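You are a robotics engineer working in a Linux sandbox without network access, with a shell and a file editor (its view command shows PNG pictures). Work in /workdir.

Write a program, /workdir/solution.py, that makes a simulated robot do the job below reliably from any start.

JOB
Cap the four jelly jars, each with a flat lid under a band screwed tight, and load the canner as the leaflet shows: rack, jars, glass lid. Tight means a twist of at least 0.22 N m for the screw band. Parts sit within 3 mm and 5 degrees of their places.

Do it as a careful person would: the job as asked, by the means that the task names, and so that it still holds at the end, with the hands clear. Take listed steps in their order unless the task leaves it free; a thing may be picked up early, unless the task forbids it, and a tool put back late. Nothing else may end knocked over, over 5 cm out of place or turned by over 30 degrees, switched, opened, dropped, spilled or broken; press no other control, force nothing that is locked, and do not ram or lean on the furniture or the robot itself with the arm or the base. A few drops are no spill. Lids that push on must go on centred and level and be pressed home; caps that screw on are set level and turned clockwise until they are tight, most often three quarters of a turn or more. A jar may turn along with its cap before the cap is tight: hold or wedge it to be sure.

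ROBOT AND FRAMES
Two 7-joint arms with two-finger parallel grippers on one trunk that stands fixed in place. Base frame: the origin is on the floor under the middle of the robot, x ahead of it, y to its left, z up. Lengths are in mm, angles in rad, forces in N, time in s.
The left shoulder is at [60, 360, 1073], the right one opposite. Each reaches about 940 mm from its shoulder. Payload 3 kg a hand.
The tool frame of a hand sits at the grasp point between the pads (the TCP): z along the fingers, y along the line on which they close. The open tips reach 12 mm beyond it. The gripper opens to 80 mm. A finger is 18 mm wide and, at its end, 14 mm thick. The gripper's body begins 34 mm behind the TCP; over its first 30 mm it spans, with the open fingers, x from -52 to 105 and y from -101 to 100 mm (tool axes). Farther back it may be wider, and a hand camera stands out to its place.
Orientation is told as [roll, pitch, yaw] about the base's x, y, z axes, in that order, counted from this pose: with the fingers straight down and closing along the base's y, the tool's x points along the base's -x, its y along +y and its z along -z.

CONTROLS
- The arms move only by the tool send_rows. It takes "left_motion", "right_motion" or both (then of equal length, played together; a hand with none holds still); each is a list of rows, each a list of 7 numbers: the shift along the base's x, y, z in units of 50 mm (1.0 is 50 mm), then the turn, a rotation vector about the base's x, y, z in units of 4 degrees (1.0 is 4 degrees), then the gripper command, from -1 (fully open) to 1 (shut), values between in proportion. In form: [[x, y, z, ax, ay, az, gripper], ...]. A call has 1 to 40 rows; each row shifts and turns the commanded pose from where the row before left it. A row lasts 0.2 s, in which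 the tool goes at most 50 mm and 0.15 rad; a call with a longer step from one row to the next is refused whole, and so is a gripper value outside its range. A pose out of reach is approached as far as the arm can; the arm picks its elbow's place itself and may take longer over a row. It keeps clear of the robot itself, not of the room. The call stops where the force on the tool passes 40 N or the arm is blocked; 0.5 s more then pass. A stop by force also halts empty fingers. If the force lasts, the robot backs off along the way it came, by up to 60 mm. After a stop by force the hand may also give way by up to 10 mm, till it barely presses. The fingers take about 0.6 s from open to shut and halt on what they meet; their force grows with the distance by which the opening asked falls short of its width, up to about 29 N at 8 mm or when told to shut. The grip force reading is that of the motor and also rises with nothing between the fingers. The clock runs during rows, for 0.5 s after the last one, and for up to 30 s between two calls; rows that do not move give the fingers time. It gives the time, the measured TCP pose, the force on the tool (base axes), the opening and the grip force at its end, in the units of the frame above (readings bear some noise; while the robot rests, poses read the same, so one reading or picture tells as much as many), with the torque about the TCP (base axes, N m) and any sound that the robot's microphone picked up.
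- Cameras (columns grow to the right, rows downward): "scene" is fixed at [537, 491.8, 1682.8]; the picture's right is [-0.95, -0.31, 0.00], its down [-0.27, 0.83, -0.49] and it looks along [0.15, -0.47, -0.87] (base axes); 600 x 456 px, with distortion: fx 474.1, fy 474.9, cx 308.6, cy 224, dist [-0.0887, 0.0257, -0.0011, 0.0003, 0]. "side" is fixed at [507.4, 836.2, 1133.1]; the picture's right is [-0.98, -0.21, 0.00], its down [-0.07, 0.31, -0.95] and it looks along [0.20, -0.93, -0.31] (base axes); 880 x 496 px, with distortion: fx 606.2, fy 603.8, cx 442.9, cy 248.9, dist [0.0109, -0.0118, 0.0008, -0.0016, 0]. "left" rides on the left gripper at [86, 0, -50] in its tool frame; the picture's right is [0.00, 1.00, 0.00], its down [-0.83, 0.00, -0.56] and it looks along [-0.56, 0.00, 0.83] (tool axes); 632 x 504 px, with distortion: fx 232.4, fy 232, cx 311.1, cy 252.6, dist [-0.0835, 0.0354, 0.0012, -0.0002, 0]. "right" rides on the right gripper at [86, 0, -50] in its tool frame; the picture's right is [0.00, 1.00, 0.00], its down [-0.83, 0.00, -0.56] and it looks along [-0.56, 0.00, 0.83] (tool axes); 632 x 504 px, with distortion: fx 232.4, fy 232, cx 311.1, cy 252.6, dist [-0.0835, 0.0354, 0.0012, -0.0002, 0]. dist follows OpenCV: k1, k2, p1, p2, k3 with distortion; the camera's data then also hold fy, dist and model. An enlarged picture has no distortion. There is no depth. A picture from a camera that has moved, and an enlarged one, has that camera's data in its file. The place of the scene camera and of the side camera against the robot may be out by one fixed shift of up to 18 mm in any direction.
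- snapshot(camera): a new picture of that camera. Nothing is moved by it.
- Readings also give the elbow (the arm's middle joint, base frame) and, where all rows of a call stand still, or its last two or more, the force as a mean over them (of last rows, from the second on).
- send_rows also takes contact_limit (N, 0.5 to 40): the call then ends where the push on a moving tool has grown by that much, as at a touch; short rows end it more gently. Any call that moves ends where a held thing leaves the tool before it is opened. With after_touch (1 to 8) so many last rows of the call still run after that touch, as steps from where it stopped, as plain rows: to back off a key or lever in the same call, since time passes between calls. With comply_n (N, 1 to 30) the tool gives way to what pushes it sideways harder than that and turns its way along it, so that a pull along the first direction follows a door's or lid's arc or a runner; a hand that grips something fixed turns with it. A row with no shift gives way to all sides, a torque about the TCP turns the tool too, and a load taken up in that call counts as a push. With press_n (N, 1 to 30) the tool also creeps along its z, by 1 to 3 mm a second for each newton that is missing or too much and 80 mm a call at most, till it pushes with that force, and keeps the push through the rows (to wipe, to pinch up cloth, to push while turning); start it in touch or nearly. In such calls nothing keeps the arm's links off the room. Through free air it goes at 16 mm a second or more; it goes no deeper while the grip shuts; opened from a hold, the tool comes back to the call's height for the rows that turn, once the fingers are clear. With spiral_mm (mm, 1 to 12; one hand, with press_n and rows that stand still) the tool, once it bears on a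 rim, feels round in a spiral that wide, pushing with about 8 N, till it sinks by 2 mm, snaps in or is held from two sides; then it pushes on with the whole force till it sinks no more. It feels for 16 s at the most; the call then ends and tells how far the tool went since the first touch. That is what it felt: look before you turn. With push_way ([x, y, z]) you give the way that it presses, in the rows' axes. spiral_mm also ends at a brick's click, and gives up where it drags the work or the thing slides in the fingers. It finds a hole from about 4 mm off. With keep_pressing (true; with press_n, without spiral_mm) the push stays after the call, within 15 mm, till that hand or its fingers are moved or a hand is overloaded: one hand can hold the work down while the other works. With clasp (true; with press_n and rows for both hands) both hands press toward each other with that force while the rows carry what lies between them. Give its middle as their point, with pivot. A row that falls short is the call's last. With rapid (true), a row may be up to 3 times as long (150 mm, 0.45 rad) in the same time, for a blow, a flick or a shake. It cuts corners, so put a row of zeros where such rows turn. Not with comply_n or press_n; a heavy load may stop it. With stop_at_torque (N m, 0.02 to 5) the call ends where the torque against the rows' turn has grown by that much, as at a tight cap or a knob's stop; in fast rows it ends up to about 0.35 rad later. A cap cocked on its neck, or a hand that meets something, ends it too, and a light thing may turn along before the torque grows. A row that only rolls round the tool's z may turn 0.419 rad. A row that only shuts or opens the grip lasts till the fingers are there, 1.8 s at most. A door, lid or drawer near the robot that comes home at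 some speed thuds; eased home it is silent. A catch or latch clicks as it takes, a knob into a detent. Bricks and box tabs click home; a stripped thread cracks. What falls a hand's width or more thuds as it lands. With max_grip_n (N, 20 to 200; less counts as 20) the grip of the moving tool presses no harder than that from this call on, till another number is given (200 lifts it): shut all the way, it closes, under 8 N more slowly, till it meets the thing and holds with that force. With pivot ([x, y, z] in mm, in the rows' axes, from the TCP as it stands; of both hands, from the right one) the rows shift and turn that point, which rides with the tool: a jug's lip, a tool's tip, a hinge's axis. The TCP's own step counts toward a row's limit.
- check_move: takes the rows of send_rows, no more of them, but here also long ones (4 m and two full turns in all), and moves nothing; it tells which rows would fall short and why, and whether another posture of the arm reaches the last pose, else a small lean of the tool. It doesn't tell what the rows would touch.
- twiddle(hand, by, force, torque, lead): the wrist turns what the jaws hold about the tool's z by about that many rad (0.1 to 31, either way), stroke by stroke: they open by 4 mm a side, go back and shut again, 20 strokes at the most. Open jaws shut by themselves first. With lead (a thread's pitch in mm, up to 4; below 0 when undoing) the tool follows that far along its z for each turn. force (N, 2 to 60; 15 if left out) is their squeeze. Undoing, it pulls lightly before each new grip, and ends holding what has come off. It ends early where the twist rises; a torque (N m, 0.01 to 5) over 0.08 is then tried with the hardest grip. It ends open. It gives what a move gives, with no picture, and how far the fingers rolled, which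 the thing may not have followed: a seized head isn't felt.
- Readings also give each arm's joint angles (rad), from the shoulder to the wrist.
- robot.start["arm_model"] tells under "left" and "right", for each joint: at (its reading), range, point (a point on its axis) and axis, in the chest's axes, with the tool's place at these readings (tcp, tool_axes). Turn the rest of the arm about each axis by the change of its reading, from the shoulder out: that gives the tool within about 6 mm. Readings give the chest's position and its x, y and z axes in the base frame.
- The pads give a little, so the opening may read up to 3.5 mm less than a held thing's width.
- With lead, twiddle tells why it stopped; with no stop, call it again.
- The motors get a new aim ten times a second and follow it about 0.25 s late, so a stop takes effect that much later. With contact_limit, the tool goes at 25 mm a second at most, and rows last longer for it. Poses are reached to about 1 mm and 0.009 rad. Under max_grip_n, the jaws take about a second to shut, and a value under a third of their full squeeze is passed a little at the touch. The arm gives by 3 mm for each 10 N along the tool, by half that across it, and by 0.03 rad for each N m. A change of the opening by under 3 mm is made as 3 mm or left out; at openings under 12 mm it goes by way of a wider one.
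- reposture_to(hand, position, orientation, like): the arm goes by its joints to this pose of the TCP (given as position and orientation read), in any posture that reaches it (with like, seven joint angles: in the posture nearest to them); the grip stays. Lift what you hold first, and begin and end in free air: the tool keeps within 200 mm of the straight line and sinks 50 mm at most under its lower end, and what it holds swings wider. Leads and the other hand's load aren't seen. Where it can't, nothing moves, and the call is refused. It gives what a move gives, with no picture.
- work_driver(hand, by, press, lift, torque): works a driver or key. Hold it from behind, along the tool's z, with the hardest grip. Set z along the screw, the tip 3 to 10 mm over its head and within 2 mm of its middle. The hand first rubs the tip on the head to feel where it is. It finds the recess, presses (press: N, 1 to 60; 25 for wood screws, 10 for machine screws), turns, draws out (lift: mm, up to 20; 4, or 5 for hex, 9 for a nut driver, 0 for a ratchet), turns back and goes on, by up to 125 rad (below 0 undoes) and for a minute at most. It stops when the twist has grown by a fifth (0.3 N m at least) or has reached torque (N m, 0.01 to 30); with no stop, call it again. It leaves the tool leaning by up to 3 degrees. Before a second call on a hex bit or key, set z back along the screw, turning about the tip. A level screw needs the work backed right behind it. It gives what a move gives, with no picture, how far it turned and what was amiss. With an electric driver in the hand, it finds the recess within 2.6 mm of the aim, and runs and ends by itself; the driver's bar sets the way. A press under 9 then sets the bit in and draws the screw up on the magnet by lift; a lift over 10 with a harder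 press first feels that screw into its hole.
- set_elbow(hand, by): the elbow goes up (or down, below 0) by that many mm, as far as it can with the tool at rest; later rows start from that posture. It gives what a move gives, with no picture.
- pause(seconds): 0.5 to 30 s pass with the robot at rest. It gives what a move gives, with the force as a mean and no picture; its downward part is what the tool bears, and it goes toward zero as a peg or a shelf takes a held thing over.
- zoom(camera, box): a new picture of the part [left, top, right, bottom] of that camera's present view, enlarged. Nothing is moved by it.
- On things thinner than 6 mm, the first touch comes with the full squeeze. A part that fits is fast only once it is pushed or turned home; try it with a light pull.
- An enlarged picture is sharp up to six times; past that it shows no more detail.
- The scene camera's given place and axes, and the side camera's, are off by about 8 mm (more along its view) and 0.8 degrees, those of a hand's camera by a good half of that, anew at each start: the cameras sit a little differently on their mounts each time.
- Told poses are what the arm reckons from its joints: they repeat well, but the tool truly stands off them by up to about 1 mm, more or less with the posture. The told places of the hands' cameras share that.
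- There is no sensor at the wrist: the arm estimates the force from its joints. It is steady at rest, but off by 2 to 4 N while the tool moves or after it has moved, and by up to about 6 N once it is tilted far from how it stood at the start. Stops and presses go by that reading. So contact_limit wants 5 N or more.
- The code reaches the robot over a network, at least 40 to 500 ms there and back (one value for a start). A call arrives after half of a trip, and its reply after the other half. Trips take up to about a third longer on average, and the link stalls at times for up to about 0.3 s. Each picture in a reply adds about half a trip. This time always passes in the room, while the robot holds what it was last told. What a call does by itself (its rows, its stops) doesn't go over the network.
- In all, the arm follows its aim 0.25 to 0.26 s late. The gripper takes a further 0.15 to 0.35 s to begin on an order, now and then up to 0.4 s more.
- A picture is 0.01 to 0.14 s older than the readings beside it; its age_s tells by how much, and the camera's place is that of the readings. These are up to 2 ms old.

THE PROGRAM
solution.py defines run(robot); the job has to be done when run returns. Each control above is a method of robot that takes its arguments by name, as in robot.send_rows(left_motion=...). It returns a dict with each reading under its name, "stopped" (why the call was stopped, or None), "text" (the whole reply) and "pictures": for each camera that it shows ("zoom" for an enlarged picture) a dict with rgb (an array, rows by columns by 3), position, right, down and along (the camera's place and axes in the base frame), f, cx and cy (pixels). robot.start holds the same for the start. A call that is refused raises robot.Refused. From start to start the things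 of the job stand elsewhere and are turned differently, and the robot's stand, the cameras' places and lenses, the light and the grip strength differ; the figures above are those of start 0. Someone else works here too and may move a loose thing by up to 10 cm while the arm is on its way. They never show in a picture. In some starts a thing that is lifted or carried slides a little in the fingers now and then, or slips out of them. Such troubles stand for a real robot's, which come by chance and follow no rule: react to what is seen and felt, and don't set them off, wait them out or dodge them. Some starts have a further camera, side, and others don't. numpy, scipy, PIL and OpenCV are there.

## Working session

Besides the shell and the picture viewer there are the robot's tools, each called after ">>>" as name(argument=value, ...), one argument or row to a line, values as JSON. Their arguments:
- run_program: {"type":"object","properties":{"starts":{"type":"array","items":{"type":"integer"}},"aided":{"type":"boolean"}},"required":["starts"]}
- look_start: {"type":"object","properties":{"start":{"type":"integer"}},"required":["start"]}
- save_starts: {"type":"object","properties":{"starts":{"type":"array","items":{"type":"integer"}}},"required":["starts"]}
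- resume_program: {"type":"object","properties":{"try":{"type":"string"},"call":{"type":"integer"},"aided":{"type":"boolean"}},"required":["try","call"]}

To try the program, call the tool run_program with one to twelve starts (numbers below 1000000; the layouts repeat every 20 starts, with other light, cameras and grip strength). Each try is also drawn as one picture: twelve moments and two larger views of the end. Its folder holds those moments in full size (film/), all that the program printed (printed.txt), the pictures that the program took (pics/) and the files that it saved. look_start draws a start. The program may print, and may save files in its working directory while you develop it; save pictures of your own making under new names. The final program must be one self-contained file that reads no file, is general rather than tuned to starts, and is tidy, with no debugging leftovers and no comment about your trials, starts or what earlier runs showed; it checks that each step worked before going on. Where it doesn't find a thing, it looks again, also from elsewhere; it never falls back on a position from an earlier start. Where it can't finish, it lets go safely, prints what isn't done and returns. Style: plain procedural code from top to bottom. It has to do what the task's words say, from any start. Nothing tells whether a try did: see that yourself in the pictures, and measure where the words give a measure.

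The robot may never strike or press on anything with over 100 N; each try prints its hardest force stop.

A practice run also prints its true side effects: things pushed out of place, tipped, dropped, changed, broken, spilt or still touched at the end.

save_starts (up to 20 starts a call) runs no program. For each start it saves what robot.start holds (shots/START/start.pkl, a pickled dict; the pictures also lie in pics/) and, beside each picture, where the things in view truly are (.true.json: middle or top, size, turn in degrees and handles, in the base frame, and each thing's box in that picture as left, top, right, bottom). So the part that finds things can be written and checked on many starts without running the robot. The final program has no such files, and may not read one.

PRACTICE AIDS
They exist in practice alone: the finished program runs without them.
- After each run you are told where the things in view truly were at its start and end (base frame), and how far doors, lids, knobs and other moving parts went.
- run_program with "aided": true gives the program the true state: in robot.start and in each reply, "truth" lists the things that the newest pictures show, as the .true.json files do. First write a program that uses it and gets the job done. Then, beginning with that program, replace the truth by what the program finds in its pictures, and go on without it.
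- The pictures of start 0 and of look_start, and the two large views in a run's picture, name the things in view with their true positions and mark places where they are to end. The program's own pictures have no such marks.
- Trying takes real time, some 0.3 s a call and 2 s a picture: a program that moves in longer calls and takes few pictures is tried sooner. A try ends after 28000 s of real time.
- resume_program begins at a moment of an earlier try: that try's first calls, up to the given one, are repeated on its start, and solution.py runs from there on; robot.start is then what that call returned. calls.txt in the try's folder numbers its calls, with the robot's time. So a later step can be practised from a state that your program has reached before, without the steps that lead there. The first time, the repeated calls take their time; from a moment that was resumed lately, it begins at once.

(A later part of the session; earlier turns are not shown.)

>>> run_program(
  starts=[4,5,6,7,8,9,10,11,32,53,74,95],
  aided=true,
)

```text
start 4: the program ran to its end; ended at 102 s after 77 calls; force stops 0; side effects: none; picture: runs/014_start4/film.png
truly, at the start (base frame, mm): enamel canner middle [732.0, -36.0, 800.0], turned 0.0 degrees; jar rack middle [648.0, -265.0, 792.0], turned -87.0 degrees; glass canner lid middle [840.0, -400.0, 771.0], turned -90.0 degrees; grape jelly jar middle [618.0, 183.0, 784.0], turned -95.0 degrees; flat jar lid middle [626.0, 265.0, 765.0], turned -95.0 degrees; grape jelly jar middle [698.0, 175.0, 784.0], turned -95.0 degrees; flat jar lid middle [706.0, 258.0, 765.0], turned -95.0 degrees; grape jelly jar middle [777.0, 167.0, 784.0], turned -95.0 degrees; flat jar lid middle [785.0, 250.0, 765.0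], turned -95.0 degrees; grape jelly jar middle [857.0, 160.0, 784.0], turned -95.0 degrees; flat jar lid middle [865.0, 242.0, 765.0], turned -95.0 degrees; screw band middle [634.0, 348.0, 761.0], turned -95.0 degrees; screw band middle [714.0, 340.0, 761.0], turned -95.0 degrees; screw band middle [793.0, 333.0, 761.0], turned -95.0 degrees; screw band middle [873.0, 325.0, 761.0], turned -95.0 degrees; canning tray middle [746.0, 254.0, 756.0], turned -95.0 degrees
truly, at the end (base frame, mm): enamel canner middle [732.0, -36.0, 800.0], turned 0.0 degrees; jar rack middle [648.0, -265.0, 792.0], turned -87.0 degrees; glass canner lid middle [840.0, -400.0, 771.0], turned -90.0 degrees; grape jelly jar middle [618.0, 183.0, 784.0], turned -95.0 degrees; flat jar lid middle [626.0, 265.0, 765.0], turned -95.0 degrees; grape jelly jar middle [698.0, 175.0, 784.0], turned -95.0 degrees; flat jar lid middle [706.0, 258.0, 765.0], turned -95.0 degrees; grape jelly jar middle [777.0, 167.0, 784.0], turned -95.0 degrees; flat jar lid middle [785.0, 250.0, 765.0], turned -95.0 degrees; grape jelly jar middle [857.0, 160.0, 784.0], turned -95.0 degrees; flat jar lid middle [865.0, 242.0, 765.0], turned -95.0 degrees; screw band middle [634.0, 348.0, 761.0], turned -95.0 degrees; screw band middle [714.0, 340.0, 761.0], turned -95.0 degrees; screw band middle [793.0, 333.0, 761.0], turned -95.0 degrees; screw band middle [873.0, 325.0, 761.0], turned -95.0 degrees; canning tray middle [746.0, 254.0, 756.0], turned -95.0 degrees
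[544.4, 318.6, 1070.5] [482.3, -54.9, 1028.3] [-0.1, -0.0, 1073.1]
MISS left [736.2550164 241.5101854 980.       ] 1.3 0 None 2.178166319788763 0
right_gripper_force: 0.1
right_joint angles: [0.265, -0.202, -0.241, 2.433, -0.061, 0.906, 0.068]
right_elbow: [79.1, -375.1, 1398.9]
left joints allow a turn about the tool's z of: [5.411, -0.698]
chest position: [-0.1, -0.0, 1073.1]
chest axes: [[1.0, 0.0, 0.0], [0.0, 1.0, 0.0], [0.0, 0.0, 1.0]]

start 5: the program ran to its end; ended at 123 s after 77 calls; force stops 0; side effects: none; picture: runs/014_start5/film.png
truly, at the start (base frame, mm): enamel canner middle [694.0, -24.0, 800.0], turned 1.0 degrees; jar rack middle [653.0, -265.0, 792.0], turned -96.0 degrees; glass canner lid middle [840.0, -400.0, 771.0], turned -90.0 degrees; grape jelly jar middle [615.0, 159.0, 784.0], turned -91.0 degrees; flat jar lid middle [616.0, 242.0, 765.0], turned -91.0 degrees; grape jelly jar middle [695.0, 157.0, 784.0], turned -91.0 degrees; flat jar lid middle [696.0, 240.0, 765.0], turned -91.0 degrees; grape jelly jar middle [775.0, 156.0, 784.0], turned -91.0 degrees; flat jar lid middle [776.0, 239.0, 765.0], turned -91.0 degrees; grape jelly jar middle [855.0, 155.0, 784.0], turned -91.0 degrees; flat jar lid middle [856.0, 238.0, 765.0], turned -91.0 degrees; screw band middle [617.0, 325.0, 761.0], turned -91.0 degrees; screw band middle [697.0, 323.0, 761.0], turned -91.0 degrees; screw band middle [777.0, 322.0, 761.0], turned -91.0 degrees; screw band middle [857.0, 321.0, 761.0], turned -91.0 degrees; canning tray middle [736.0, 240.0, 756.0], turned -91.0 degrees
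truly, at the end (base frame, mm): enamel canner middle [694.0, -24.0, 800.0], turned 1.0 degrees; jar rack middle [653.0, -265.0, 792.0], turned -96.0 degrees; glass canner lid middle [840.0, -400.0, 771.0], turned -90.0 degrees; grape jelly jar middle [615.0, 159.0, 784.0], turned -91.0 degrees; flat jar lid middle [616.0, 242.0, 765.0], turned -91.0 degrees; grape jelly jar middle [695.0, 157.0, 784.0], turned -91.0 degrees; flat jar lid middle [696.0, 240.0, 765.0], turned -91.0 degrees; grape jelly jar middle [775.0, 156.0, 784.0], turned -91.0 degrees; flat jar lid middle [776.0, 239.0, 765.0], turned -91.0 degrees; grape jelly jar middle [855.0, 155.0, 784.0], turned -91.0 degrees; flat jar lid middle [856.0, 238.0, 765.0], turned -91.0 degrees; screw band middle [617.0, 325.0, 761.0], turned -91.0 degrees; screw band middle [697.0, 323.0, 761.0], turned -91.0 degrees; screw band middle [777.0, 322.0, 761.0], turned -91.0 degrees; screw band middle [857.0, 321.0, 761.0], turned -91.0 degrees; canning tray middle [736.0, 240.0, 756.0], turned -91.0 degrees
[521.0, 335.6, 1083.7] [557.9, -92.8, 1017.4] [0.1, 0.1, 1073.0]

start 6: the program ran to its end; ended at 126 s after 77 calls; force stops 0; side effects: none; picture: runs/014_start6/film.png
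truly, at the start (base frame, mm): enamel canner middle [720.0, -33.0, 800.0], turned 2.0 degrees; jar rack middle [657.0, -260.0, 792.0], turned -91.0 degrees; glass canner lid middle [840.0, -400.0, 771.0], turned -90.0 degrees; grape jelly jar middle [620.0, 147.0, 784.0], turned -89.0 degrees; flat jar lid middle [619.0, 230.0, 765.0], turned -89.0 degrees; grape jelly jar middle [700.0, 148.0, 784.0], turned -89.0 degrees; flat jar lid middle [699.0, 231.0, 765.0], turned -89.0 degrees; grape jelly jar middle [780.0, 149.0, 784.0], turned -89.0 degrees; flat jar lid middle [779.0, 232.0, 765.0], turned -89.0 degrees; grape jelly jar middle [860.0, 150.0, 784.0], turned -89.0 degrees; flat jar lid middle [859.0, 233.0, 765.0], turned -89.0 degrees; screw band middle [618.0, 313.0, 761.0], turned -89.0 degrees; screw band middle [698.0, 314.0, 761.0], turned -89.0 degrees; screw band middle [778.0, 315.0, 761.0], turned -89.0 degrees; screw band middle [858.0, 316.0, 761.0], turned -89.0 degrees; canning tray middle [739.0, 231.0, 756.0], turned -89.0 degrees
truly, at the end (base frame, mm): enamel canner middle [720.0, -33.0, 800.0], turned 2.0 degrees; jar rack middle [657.0, -260.0, 792.0], turned -91.0 degrees; glass canner lid middle [840.0, -400.0, 771.0], turned -90.0 degrees; grape jelly jar middle [620.0, 147.0, 784.0], turned -89.0 degrees; flat jar lid middle [619.0, 230.0, 765.0], turned -89.0 degrees; grape jelly jar middle [700.0, 148.0, 784.0], turned -89.0 degrees; flat jar lid middle [699.0, 231.0, 765.0], turned -89.0 degrees; grape jelly jar middle [780.0, 149.0, 784.0], turned -89.0 degrees; flat jar lid middle [779.0, 232.0, 765.0], turned -89.0 degrees; grape jelly jar middle [860.0, 150.0, 784.0], turned -89.0 degrees; flat jar lid middle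 [859.0, 233.0, 765.0], turned -89.0 degrees; screw band middle [618.0, 313.0, 761.0], turned -89.0 degrees; screw band middle [698.0, 314.0, 761.0], turned -89.0 degrees; screw band middle [778.0, 315.0, 761.0], turned -89.0 degrees; screw band middle [858.0, 316.0, 761.0], turned -89.0 degrees; canning tray middle [739.0, 231.0, 756.0], turned -89.0 degrees
[452.6, 326.8, 1034.9] [673.4, -154.4, 1080.7] [-0.0, -0.1, 1073.1]

start 7: the program ran to its end; ended at 100 s after 77 calls; force stops 0; side effects: none; picture: runs/014_start7/film.png
truly, at the start (base frame, mm): enamel canner middle [734.0, 3.0, 800.0], turned -3.0 degrees; jar rack middle [657.0, -250.0, 792.0], turned -92.0 degrees; glass canner lid middle [844.0, -398.0, 771.0], turned -89.0 degrees; grape jelly jar middle [632.0, 174.0, 784.0], turned -90.0 degrees; flat jar lid middle [632.0, 257.0, 765.0], turned -90.0 degrees; grape jelly jar middle [712.0, 174.0, 784.0], turned -90.0 degrees; flat jar lid middle [712.0, 257.0, 765.0], turned -90.0 degrees; grape jelly jar middle [792.0, 174.0, 784.0], turned -90.0 degrees; flat jar lid middle [792.0, 257.0, 765.0], turned -90.0 degrees; grape jelly jar middle [872.0, 175.0, 784.0], turned -90.0 degrees; flat jar lid middle [872.0, 258.0, 765.0], turned -90.0 degrees; screw band middle [631.0, 340.0, 761.0], turned -90.0 degrees; screw band middle [711.0, 340.0, 761.0], turned -90.0 degrees; screw band middle [791.0, 340.0, 761.0], turned -90.0 degrees; screw band middle [871.0, 341.0, 761.0], turned -90.0 degrees; canning tray middle [752.0, 257.0, 756.0], turned -90.0 degrees
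truly, at the end (base frame, mm): enamel canner middle [734.0, 3.0, 800.0], turned -3.0 degrees; jar rack middle [657.0, -250.0, 792.0], turned -92.0 degrees; glass canner lid middle [844.0, -398.0, 771.0], turned -89.0 degrees; grape jelly jar middle [632.0, 174.0, 784.0], turned -90.0 degrees; flat jar lid middle [632.0, 257.0, 765.0], turned -90.0 degrees; grape jelly jar middle [712.0, 174.0, 784.0], turned -90.0 degrees; flat jar lid middle [712.0, 257.0, 765.0], turned -90.0 degrees; grape jelly jar middle [792.0, 174.0, 784.0], turned -90.0 degrees; flat jar lid middle [792.0, 257.0, 765.0], turned -90.0 degrees; grape jelly jar middle [872.0, 175.0, 784.0], turned -90.0 degrees; flat jar lid middle [872.0, 258.0, 765.0], turned -90.0 degrees; screw band middle [631.0, 340.0, 761.0], turned -90.0 degrees; screw band middle [711.0, 340.0, 761.0], turned -90.0 degrees; screw band middle [791.0, 340.0, 761.0], turned -90.0 degrees; screw band middle [871.0, 341.0, 761.0], turned -90.0 degrees; canning tray middle [752.0, 257.0, 756.0], turned -90.0 degrees
[565.6, 385.2, 1043.7] [407.8, -43.5, 1074.7] [0.1, -0.1, 1072.9]

start 8: the program ran to its end; ended at 109 s after 77 calls; force stops 0; side effects: none; picture: runs/014_start8/film.png
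truly, at the start (base frame, mm): enamel canner middle [763.0, -15.0, 800.0], turned -2.0 degrees; jar rack middle [656.0, -275.0, 792.0], turned -88.0 degrees; glass canner lid middle [840.0, -400.0, 771.0], turned -90.0 degrees; grape jelly jar middle [618.0, 164.0, 784.0], turned -91.0 degrees; flat jar lid middle [619.0, 247.0, 765.0], turned -91.0 degrees; grape jelly jar middle [698.0, 163.0, 784.0], turned -91.0 degrees; flat jar lid middle [699.0, 246.0, 765.0], turned -91.0 degrees; grape jelly jar middle [778.0, 161.0, 784.0], turned -91.0 degrees; flat jar lid middle [779.0, 244.0, 765.0], turned -91.0 degrees; grape jelly jar middle [858.0, 159.0, 784.0], turned -91.0 degrees; flat jar lid middle [859.0, 242.0, 765.0], turned -91.0 degrees; screw band middle [621.0, 330.0, 761.0], turned -91.0 degrees; screw band middle [701.0, 328.0, 761.0], turned -91.0 degrees; screw band middle [781.0, 327.0, 761.0], turned -91.0 degrees; screw band middle [861.0, 325.0, 761.0], turned -91.0 degrees; canning tray middle [739.0, 245.0, 756.0], turned -91.0 degrees
truly, at the end (base frame, mm): enamel canner middle [763.0, -15.0, 800.0], turned -2.0 degrees; jar rack middle [656.0, -275.0, 792.0], turned -88.0 degrees; glass canner lid middle [840.0, -400.0, 771.0], turned -90.0 degrees; grape jelly jar middle [618.0, 164.0, 784.0], turned -91.0 degrees; flat jar lid middle [619.0, 247.0, 765.0], turned -91.0 degrees; grape jelly jar middle [698.0, 163.0, 784.0], turned -91.0 degrees; flat jar lid middle [699.0, 246.0, 765.0], turned -91.0 degrees; grape jelly jar middle [778.0, 161.0, 784.0], turned -91.0 degrees; flat jar lid middle [779.0, 244.0, 765.0], turned -91.0 degrees; grape jelly jar middle [858.0, 159.0, 784.0], turned -91.0 degrees; flat jar lid middle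 [859.0, 242.0, 765.0], turned -91.0 degrees; screw band middle [621.0, 330.0, 761.0], turned -91.0 degrees; screw band middle [701.0, 328.0, 761.0], turned -91.0 degrees; screw band middle [781.0, 327.0, 761.0], turned -91.0 degrees; screw band middle [861.0, 325.0, 761.0], turned -91.0 degrees; canning tray middle [739.0, 245.0, 756.0], turned -91.0 degrees
[475.9, 265.4, 1028.1] [639.9, -161.7, 1082.5] [0.2, -0.1, 1072.9]

start 9: the program ran to its end; ended at 101 s after 77 calls; force stops 0; side effects: none; picture: runs/014_start9/film.png
truly, at the start (base frame, mm): enamel canner middle [727.0, -24.0, 800.0], turned 0.0 degrees; jar rack middle [650.0, -252.0, 792.0], turned -86.0 degrees; glass canner lid middle [840.0, -400.0, 771.0], turned -90.0 degrees; grape jelly jar middle [614.0, 180.0, 784.0], turned -92.0 degrees; flat jar lid middle [617.0, 263.0, 765.0], turned -92.0 degrees; grape jelly jar middle [694.0, 177.0, 784.0], turned -92.0 degrees; flat jar lid middle [697.0, 260.0, 765.0], turned -92.0 degrees; grape jelly jar middle [774.0, 174.0, 784.0], turned -92.0 degrees; flat jar lid middle [777.0, 257.0, 765.0], turned -92.0 degrees; grape jelly jar middle [854.0, 171.0, 784.0], turned -92.0 degrees; flat jar lid middle [857.0, 254.0, 765.0], turned -92.0 degrees; screw band middle [620.0, 346.0, 761.0], turned -92.0 degrees; screw band middle [700.0, 343.0, 761.0], turned -92.0 degrees; screw band middle [780.0, 340.0, 761.0], turned -92.0 degrees; screw band middle [860.0, 337.0, 761.0], turned -92.0 degrees; canning tray middle [737.0, 258.0, 756.0], turned -92.0 degrees
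truly, at the end (base frame, mm): enamel canner middle [727.0, -24.0, 800.0], turned 0.0 degrees; jar rack middle [650.0, -252.0, 792.0], turned -86.0 degrees; glass canner lid middle [840.0, -400.0, 771.0], turned -90.0 degrees; grape jelly jar middle [614.0, 180.0, 784.0], turned -92.0 degrees; flat jar lid middle [617.0, 263.0, 765.0], turned -92.0 degrees; grape jelly jar middle [694.0, 177.0, 784.0], turned -92.0 degrees; flat jar lid middle [697.0, 260.0, 765.0], turned -92.0 degrees; grape jelly jar middle [774.0, 174.0, 784.0], turned -92.0 degrees; flat jar lid middle [777.0, 257.0, 765.0], turned -92.0 degrees; grape jelly jar middle [854.0, 171.0, 784.0], turned -92.0 degrees; flat jar lid middle [857.0, 254.0, 765.0], turned -92.0 degrees; screw band middle [620.0, 346.0, 761.0], turned -92.0 degrees; screw band middle [700.0, 343.0, 761.0], turned -92.0 degrees; screw band middle [780.0, 340.0, 761.0], turned -92.0 degrees; screw band middle [860.0, 337.0, 761.0], turned -92.0 degrees; canning tray middle [737.0, 258.0, 756.0], turned -92.0 degrees
[436.9, 270.4, 1015.7] [406.4, -58.4, 1085.7] [0.1, -0.0, 1072.9]

start 10: the program ran to its end; ended at 127 s after 77 calls; force stops 0; side effects: none; picture: runs/014_start10/film.png
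truly, at the start (base frame, mm): enamel canner middle [737.0, -25.0, 800.0], turned -6.0 degrees; jar rack middle [650.0, -257.0, 792.0], turned -92.0 degrees; glass canner lid middle [840.0, -400.0, 771.0], turned -90.0 degrees; grape jelly jar middle [609.0, 170.0, 784.0], turned -92.0 degrees; flat jar lid middle [612.0, 253.0, 765.0], turned -92.0 degrees; grape jelly jar middle [689.0, 167.0, 784.0], turned -92.0 degrees; flat jar lid middle [692.0, 250.0, 765.0], turned -92.0 degrees; grape jelly jar middle [769.0, 165.0, 784.0], turned -92.0 degrees; flat jar lid middle [772.0, 248.0, 765.0], turned -92.0 degrees; grape jelly jar middle [849.0, 162.0, 784.0], turned -92.0 degrees; flat jar lid middle [852.0, 245.0, 765.0], turned -92.0 degrees; screw band middle [614.0, 336.0, 761.0], turned -92.0 degrees; screw band middle [694.0, 333.0, 761.0], turned -92.0 degrees; screw band middle [774.0, 331.0, 761.0], turned -92.0 degrees; screw band middle [854.0, 328.0, 761.0], turned -92.0 degrees; canning tray middle [732.0, 249.0, 756.0], turned -92.0 degrees
truly, at the end (base frame, mm): enamel canner middle [737.0, -25.0, 800.0], turned -6.0 degrees; jar rack middle [650.0, -257.0, 792.0], turned -92.0 degrees; glass canner lid middle [840.0, -400.0, 771.0], turned -90.0 degrees; grape jelly jar middle [609.0, 170.0, 784.0], turned -92.0 degrees; flat jar lid middle [612.0, 253.0, 765.0], turned -92.0 degrees; grape jelly jar middle [689.0, 167.0, 784.0], turned -92.0 degrees; flat jar lid middle [692.0, 250.0, 765.0], turned -92.0 degrees; grape jelly jar middle [769.0, 165.0, 784.0], turned -92.0 degrees; flat jar lid middle [772.0, 248.0, 765.0], turned -92.0 degrees; grape jelly jar middle [849.0, 162.0, 784.0], turned -92.0 degrees; flat jar lid middle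 [852.0, 245.0, 765.0], turned -92.0 degrees; screw band middle [614.0, 336.0, 761.0], turned -92.0 degrees; screw band middle [694.0, 333.0, 761.0], turned -92.0 degrees; screw band middle [774.0, 331.0, 761.0], turned -92.0 degrees; screw band middle [854.0, 328.0, 761.0], turned -92.0 degrees; canning tray middle [732.0, 249.0, 756.0], turned -92.0 degrees
[480.5, 385.0, 1069.5] [546.2, -103.0, 1019.9] [-0.0, -0.1, 1073.1]

start 11: the program ran to its end; ended at 105 s after 77 calls; force stops 0; side effects: none; picture: runs/014_start11/film.png
truly, at the start (base frame, mm): enamel canner middle [705.0, -20.0, 800.0], turned -3.0 degrees; jar rack middle [659.0, -263.0, 792.0], turned -89.0 degrees; glass canner lid middle [840.0, -400.0, 771.0], turned -90.0 degrees; grape jelly jar middle [623.0, 179.0, 784.0], turned -88.0 degrees; flat jar lid middle [619.0, 262.0, 765.0], turned -88.0 degrees; grape jelly jar middle [703.0, 182.0, 784.0], turned -88.0 degrees; flat jar lid middle [699.0, 265.0, 765.0], turned -88.0 degrees; grape jelly jar middle [782.0, 185.0, 784.0], turned -88.0 degrees; flat jar lid middle [779.0, 268.0, 765.0], turned -88.0 degrees; grape jelly jar middle [862.0, 188.0, 784.0], turned -88.0 degrees; flat jar lid middle [859.0, 271.0, 765.0], turned -88.0 degrees; screw band middle [616.0, 345.0, 761.0], turned -88.0 degrees; screw band middle [696.0, 348.0, 761.0], turned -88.0 degrees; screw band middle [776.0, 351.0, 761.0], turned -88.0 degrees; screw band middle [856.0, 354.0, 761.0], turned -88.0 degrees; canning tray middle [739.0, 267.0, 756.0], turned -88.0 degrees
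truly, at the end (base frame, mm): enamel canner middle [705.0, -20.0, 800.0], turned -3.0 degrees; jar rack middle [659.0, -263.0, 792.0], turned -89.0 degrees; glass canner lid middle [840.0, -400.0, 771.0], turned -90.0 degrees; grape jelly jar middle [623.0, 179.0, 784.0], turned -88.0 degrees; flat jar lid middle [619.0, 262.0, 765.0], turned -88.0 degrees; grape jelly jar middle [703.0, 182.0, 784.0], turned -88.0 degrees; flat jar lid middle [699.0, 265.0, 765.0], turned -88.0 degrees; grape jelly jar middle [782.0, 185.0, 784.0], turned -88.0 degrees; flat jar lid middle [779.0, 268.0, 765.0], turned -88.0 degrees; grape jelly jar middle [862.0, 188.0, 784.0], turned -88.0 degrees; flat jar lid middle [859.0, 271.0, 765.0], turned -88.0 degrees; screw band middle [616.0, 345.0, 761.0], turned -88.0 degrees; screw band middle [696.0, 348.0, 761.0], turned -88.0 degrees; screw band middle [776.0, 351.0, 761.0], turned -88.0 degrees; screw band middle [856.0, 354.0, 761.0], turned -88.0 degrees; canning tray middle [739.0, 267.0, 756.0], turned -88.0 degrees
[532.0, 394.3, 1051.8] [635.2, -120.6, 1045.0] [-0.2, 0.1, 1073.1]

start 32: the program ran to its end; ended at 142 s after 77 calls; force stops 0; side effects: none; picture: runs/014_start32/film.png
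truly, at the start (base frame, mm): enamel canner middle [745.0, -24.0, 800.0], turned -3.0 degrees; jar rack middle [654.0, -251.0, 792.0], turned -84.0 degrees; glass canner lid middle [843.0, -402.0, 771.0], turned -89.0 degrees; grape jelly jar middle [618.0, 199.0, 784.0], turned -95.0 degrees; flat jar lid middle [625.0, 282.0, 765.0], turned -95.0 degrees; grape jelly jar middle [697.0, 192.0, 784.0], turned -95.0 degrees; flat jar lid middle [705.0, 274.0, 765.0], turned -95.0 degrees; grape jelly jar middle [777.0, 184.0, 784.0], turned -95.0 degrees; flat jar lid middle [784.0, 267.0, 765.0], turned -95.0 degrees; grape jelly jar middle [857.0, 177.0, 784.0], turned -95.0 degrees; flat jar lid middle [864.0, 260.0, 765.0], turned -95.0 degrees; screw band middle [633.0, 364.0, 761.0], turned -95.0 degrees; screw band middle [712.0, 357.0, 761.0], turned -95.0 degrees; screw band middle [792.0, 350.0, 761.0], turned -95.0 degrees; screw band middle [872.0, 342.0, 761.0], turned -95.0 degrees; canning tray middle [745.0, 271.0, 756.0], turned -95.0 degrees
truly, at the end (base frame, mm): enamel canner middle [745.0, -24.0, 800.0], turned -3.0 degrees; jar rack middle [654.0, -251.0, 792.0], turned -84.0 degrees; glass canner lid middle [843.0, -402.0, 771.0], turned -89.0 degrees; grape jelly jar middle [618.0, 199.0, 784.0], turned -95.0 degrees; flat jar lid middle [625.0, 282.0, 765.0], turned -95.0 degrees; grape jelly jar middle [697.0, 192.0, 784.0], turned -95.0 degrees; flat jar lid middle [705.0, 274.0, 765.0], turned -95.0 degrees; grape jelly jar middle [777.0, 184.0, 784.0], turned -95.0 degrees; flat jar lid middle [784.0, 267.0, 765.0], turned -95.0 degrees; grape jelly jar middle [857.0, 177.0, 784.0], turned -95.0 degrees; flat jar lid middle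 [864.0, 260.0, 765.0], turned -95.0 degrees; screw band middle [633.0, 364.0, 761.0], turned -95.0 degrees; screw band middle [712.0, 357.0, 761.0], turned -95.0 degrees; screw band middle [792.0, 350.0, 761.0], turned -95.0 degrees; screw band middle [872.0, 342.0, 761.0], turned -95.0 degrees; canning tray middle [745.0, 271.0, 756.0], turned -95.0 degrees
[496.0, 289.0, 1060.4] [617.5, -169.6, 1019.7] [-0.1, 0.1, 1073.0]

start 53: the program ran to its end; ended at 114 s after 77 calls; force stops 0; side effects: none; picture: runs/014_start53/film.png
truly, at the start (base frame, mm): enamel canner middle [773.0, -20.0, 800.0], turned 4.0 degrees; jar rack middle [654.0, -271.0, 792.0], turned -88.0 degrees; glass canner lid middle [840.0, -400.0, 771.0], turned -90.0 degrees; grape jelly jar middle [623.0, 167.0, 784.0], turned -88.0 degrees; flat jar lid middle [621.0, 250.0, 765.0], turned -88.0 degrees; grape jelly jar middle [703.0, 170.0, 784.0], turned -88.0 degrees; flat jar lid middle [700.0, 252.0, 765.0], turned -88.0 degrees; grape jelly jar middle [783.0, 172.0, 784.0], turned -88.0 degrees; flat jar lid middle [780.0, 255.0, 765.0], turned -88.0 degrees; grape jelly jar middle [863.0, 175.0, 784.0], turned -88.0 degrees; flat jar lid middle [860.0, 258.0, 765.0], turned -88.0 degrees; screw band middle [618.0, 333.0, 761.0], turned -88.0 degrees; screw band middle [698.0, 335.0, 761.0], turned -88.0 degrees; screw band middle [778.0, 338.0, 761.0], turned -88.0 degrees; screw band middle [857.0, 341.0, 761.0], turned -88.0 degrees; canning tray middle [740.0, 254.0, 756.0], turned -88.0 degrees
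truly, at the end (base frame, mm): enamel canner middle [773.0, -20.0, 800.0], turned 4.0 degrees; jar rack middle [654.0, -271.0, 792.0], turned -88.0 degrees; glass canner lid middle [840.0, -400.0, 771.0], turned -90.0 degrees; grape jelly jar middle [623.0, 167.0, 784.0], turned -88.0 degrees; flat jar lid middle [621.0, 250.0, 765.0], turned -88.0 degrees; grape jelly jar middle [703.0, 170.0, 784.0], turned -88.0 degrees; flat jar lid middle [700.0, 252.0, 765.0], turned -88.0 degrees; grape jelly jar middle [783.0, 172.0, 784.0], turned -88.0 degrees; flat jar lid middle [780.0, 255.0, 765.0], turned -88.0 degrees; grape jelly jar middle [863.0, 175.0, 784.0], turned -88.0 degrees; flat jar lid middle [860.0, 258.0, 765.0], turned -88.0 degrees; screw band middle [618.0, 333.0, 761.0], turned -88.0 degrees; screw band middle [698.0, 335.0, 761.0], turned -88.0 degrees; screw band middle [778.0, 338.0, 761.0], turned -88.0 degrees; screw band middle [857.0, 341.0, 761.0], turned -88.0 degrees; canning tray middle [740.0, 254.0, 756.0], turned -88.0 degrees
[590.9, 345.6, 1104.6] [479.0, -77.8, 1053.8] [0.1, -0.0, 1073.1]

start 74: the program ran to its end; ended at 105 s after 77 calls; force stops 0; side effects: none; picture: runs/014_start74/film.png
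truly, at the start (base frame, mm): enamel canner middle [730.0, -26.0, 800.0], turned -2.0 degrees; jar rack middle [649.0, -273.0, 792.0], turned -92.0 degrees; glass canner lid middle [840.0, -400.0, 771.0], turned -90.0 degrees; grape jelly jar middle [610.0, 204.0, 784.0], turned -93.0 degrees; flat jar lid middle [614.0, 287.0, 765.0], turned -93.0 degrees; grape jelly jar middle [690.0, 200.0, 784.0], turned -93.0 degrees; flat jar lid middle [694.0, 283.0, 765.0], turned -93.0 degrees; grape jelly jar middle [770.0, 196.0, 784.0], turned -93.0 degrees; flat jar lid middle [774.0, 279.0, 765.0], turned -93.0 degrees; grape jelly jar middle [850.0, 192.0, 784.0], turned -93.0 degrees; flat jar lid middle [854.0, 275.0, 765.0], turned -93.0 degrees; screw band middle [618.0, 370.0, 761.0], turned -93.0 degrees; screw band middle [698.0, 366.0, 761.0], turned -93.0 degrees; screw band middle [778.0, 362.0, 761.0], turned -93.0 degrees; screw band middle [858.0, 358.0, 761.0], turned -93.0 degrees; canning tray middle [734.0, 281.0, 756.0], turned -93.0 degrees
truly, at the end (base frame, mm): enamel canner middle [730.0, -26.0, 800.0], turned -2.0 degrees; jar rack middle [649.0, -273.0, 792.0], turned -92.0 degrees; glass canner lid middle [840.0, -400.0, 771.0], turned -90.0 degrees; grape jelly jar middle [610.0, 204.0, 784.0], turned -93.0 degrees; flat jar lid middle [614.0, 287.0, 765.0], turned -93.0 degrees; grape jelly jar middle [690.0, 200.0, 784.0], turned -93.0 degrees; flat jar lid middle [694.0, 283.0, 765.0], turned -93.0 degrees; grape jelly jar middle [770.0, 196.0, 784.0], turned -93.0 degrees; flat jar lid middle [774.0, 279.0, 765.0], turned -93.0 degrees; grape jelly jar middle [850.0, 192.0, 784.0], turned -93.0 degrees; flat jar lid middle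 [854.0, 275.0, 765.0], turned -93.0 degrees; screw band middle [618.0, 370.0, 761.0], turned -93.0 degrees; screw band middle [698.0, 366.0, 761.0], turned -93.0 degrees; screw band middle [778.0, 362.0, 761.0], turned -93.0 degrees; screw band middle [858.0, 358.0, 761.0], turned -93.0 degrees; canning tray middle [734.0, 281.0, 756.0], turned -93.0 degrees
[508.4, 333.6, 1065.5] [407.5, -50.1, 1081.0] [-0.0, -0.1, 1073.0]

start 95: the program ran to its end; ended at 102 s after 77 calls; force stops 0; side effects: none; picture: runs/014_start95/film.png
truly, at the start (base frame, mm): enamel canner middle [747.0, -25.0, 800.0], turned 0.0 degrees; jar rack middle [646.0, -274.0, 792.0], turned -94.0 degrees; glass canner lid middle [840.0, -400.0, 771.0], turned -90.0 degrees; grape jelly jar middle [610.0, 167.0, 784.0], turned -92.0 degrees; flat jar lid middle [612.0, 249.0, 765.0], turned -92.0 degrees; grape jelly jar middle [690.0, 164.0, 784.0], turned -92.0 degrees; flat jar lid middle [692.0, 247.0, 765.0], turned -92.0 degrees; grape jelly jar middle [770.0, 162.0, 784.0], turned -92.0 degrees; flat jar lid middle [772.0, 245.0, 765.0], turned -92.0 degrees; grape jelly jar middle [850.0, 160.0, 784.0], turned -92.0 degrees; flat jar lid middle [852.0, 243.0, 765.0], turned -92.0 degrees; screw band middle [614.0, 332.0, 761.0], turned -92.0 degrees; screw band middle [694.0, 330.0, 761.0], turned -92.0 degrees; screw band middle [774.0, 328.0, 761.0], turned -92.0 degrees; screw band middle [854.0, 326.0, 761.0], turned -92.0 degrees; canning tray middle [732.0, 246.0, 756.0], turned -92.0 degrees
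truly, at the end (base frame, mm): enamel canner middle [747.0, -25.0, 800.0], turned 0.0 degrees; jar rack middle [646.0, -274.0, 792.0], turned -94.0 degrees; glass canner lid middle [840.0, -400.0, 771.0], turned -90.0 degrees; grape jelly jar middle [610.0, 167.0, 784.0], turned -92.0 degrees; flat jar lid middle [612.0, 249.0, 765.0], turned -92.0 degrees; grape jelly jar middle [690.0, 164.0, 784.0], turned -92.0 degrees; flat jar lid middle [692.0, 247.0, 765.0], turned -92.0 degrees; grape jelly jar middle [770.0, 162.0, 784.0], turned -92.0 degrees; flat jar lid middle [772.0, 245.0, 765.0], turned -92.0 degrees; grape jelly jar middle [850.0, 160.0, 784.0], turned -92.0 degrees; flat jar lid middle [852.0, 243.0, 765.0], turned -92.0 degrees; screw band middle [614.0, 332.0, 761.0], turned -92.0 degrees; screw band middle [694.0, 330.0, 761.0], turned -92.0 degrees; screw band middle [774.0, 328.0, 761.0], turned -92.0 degrees; screw band middle [854.0, 326.0, 761.0], turned -92.0 degrees; canning tray middle [732.0, 246.0, 756.0], turned -92.0 degrees
[543.2, 361.8, 1019.8] [654.5, -123.2, 1059.4] [-0.2, 0.0, 1073.0]
```

```bash
cd /workdir; cat > t5.py <<'EOF'
import pickle,glob,numpy as np
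for d in sorted(glob.glob('runs/01[34]_*')):
    L=pickle.load(open(d+'/log.pkl','rb'))
    seen={}
    print(d)
    for i,l in enumerate(L):
        for t in l['truth']:
            p=np.array(t['centre']); K=seen.setdefault(t['name'],[])
            if all(np.linalg.norm(p-q[0])>3 for q in K):
                if len(K)>=(4 if t['name'] in('grape jelly jar','flat jar lid','screw band') else 1):
                    print('   moved',t['name'],[q[0].tolist() for q in K],'last seen',[q[1] for q in K],'->',p,t['yaw'],'at',i,l['tag'],l['hand'],l['tool'][0],L[i-1]['tool'][0])
                K.append([p,i])
            else:
                for q in K:
                    if np.linalg.norm(p-q[0])<=3: q[1]=i
EOF
python3 t5.py
```

```text
runs/013_start1
runs/013_start2
   moved jar rack [[646.0, -258.0, 792.0]] last seen [26] -> [ 626. -350.  792.] -94.0 at 27 cal right [ 648.  -282.7  892.3] [ 707.9 -251.2 1010.1]
runs/013_start3
   moved enamel canner [[725.0, -18.0, 800.0]] last seen [8] -> [670. -15. 800.] -3.0 at 9 top grape jelly jar left [589.   80.1 890.1] [711.4 242.6 886.4]
runs/014_start10
runs/014_start11
runs/014_start32
runs/014_start4
runs/014_start5
runs/014_start53
runs/014_start6
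runs/014_start7
runs/014_start74
runs/014_start8
runs/014_start9
runs/014_start95
```

```bash
cd /workdir; cat > data.py <<'EOF'
import pickle,glob,numpy as np,cv2
RUNS=sorted(glob.glob('runs/01[34]_*'),key=lambda d:int(d.split('start')[1]))
def load(d): return pickle.load(open(d+'/log.pkl','rb'))
def tile(ims,n,w,out='v/a.png',h=None):
    h=h or int(w*0.8); T=[]
    for i in ims:
        k=min(w/i.shape[1],h/i.shape[0]); i=cv2.resize(np.ascontiguousarray(i),None,fx=k,fy=k,interpolation=cv2.INTER_AREA)[:h,:w]
        t=np.zeros((h,w,3),np.uint8); t[:i.shape[0],:i.shape[1]]=i; T.append(t)
    while len(T)%n: T.append(np.zeros((h,w,3),np.uint8))
    cv2.imwrite(out,np.vstack([np.hstack(T[i:i+n]) for i in range(0,len(T),n)])[...,::-1])
EOF
python3 - <<'EOF'
import sys; sys.path.insert(0,'/workdir')
from data import *
ims=[];j=[]
for d in RUNS:
    L=load(d)
    ims+=[L[0]['pic']['rgb'][:400,100:560]]
    j+=[L[i]['pic']['rgb'] for i in (9,13,18,19,23)]
tile(ims,5,380,h=330)
tile(j,10,190,'v/b.png',h=190)
print([ (i,l['tag'],l['pic']['rgb'].shape) for i,l in enumerate(L)][8:16])
EOF
```

```text
[(8, 'cal', (504, 632, 3)), (9, 'top grape jelly jar', (504, 632, 3)), (10, 'top grape jelly jar', (504, 632, 3)), (11, 'hover grape jelly jar', (504, 632, 3)), (12, 'top grape jelly jar', (504, 632, 3)), (13, 'top grape jelly jar', (504, 632, 3)), (14, 'top flat jar lid', (504, 632, 3)), (15, 'top flat jar lid', (504, 632, 3))]
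```

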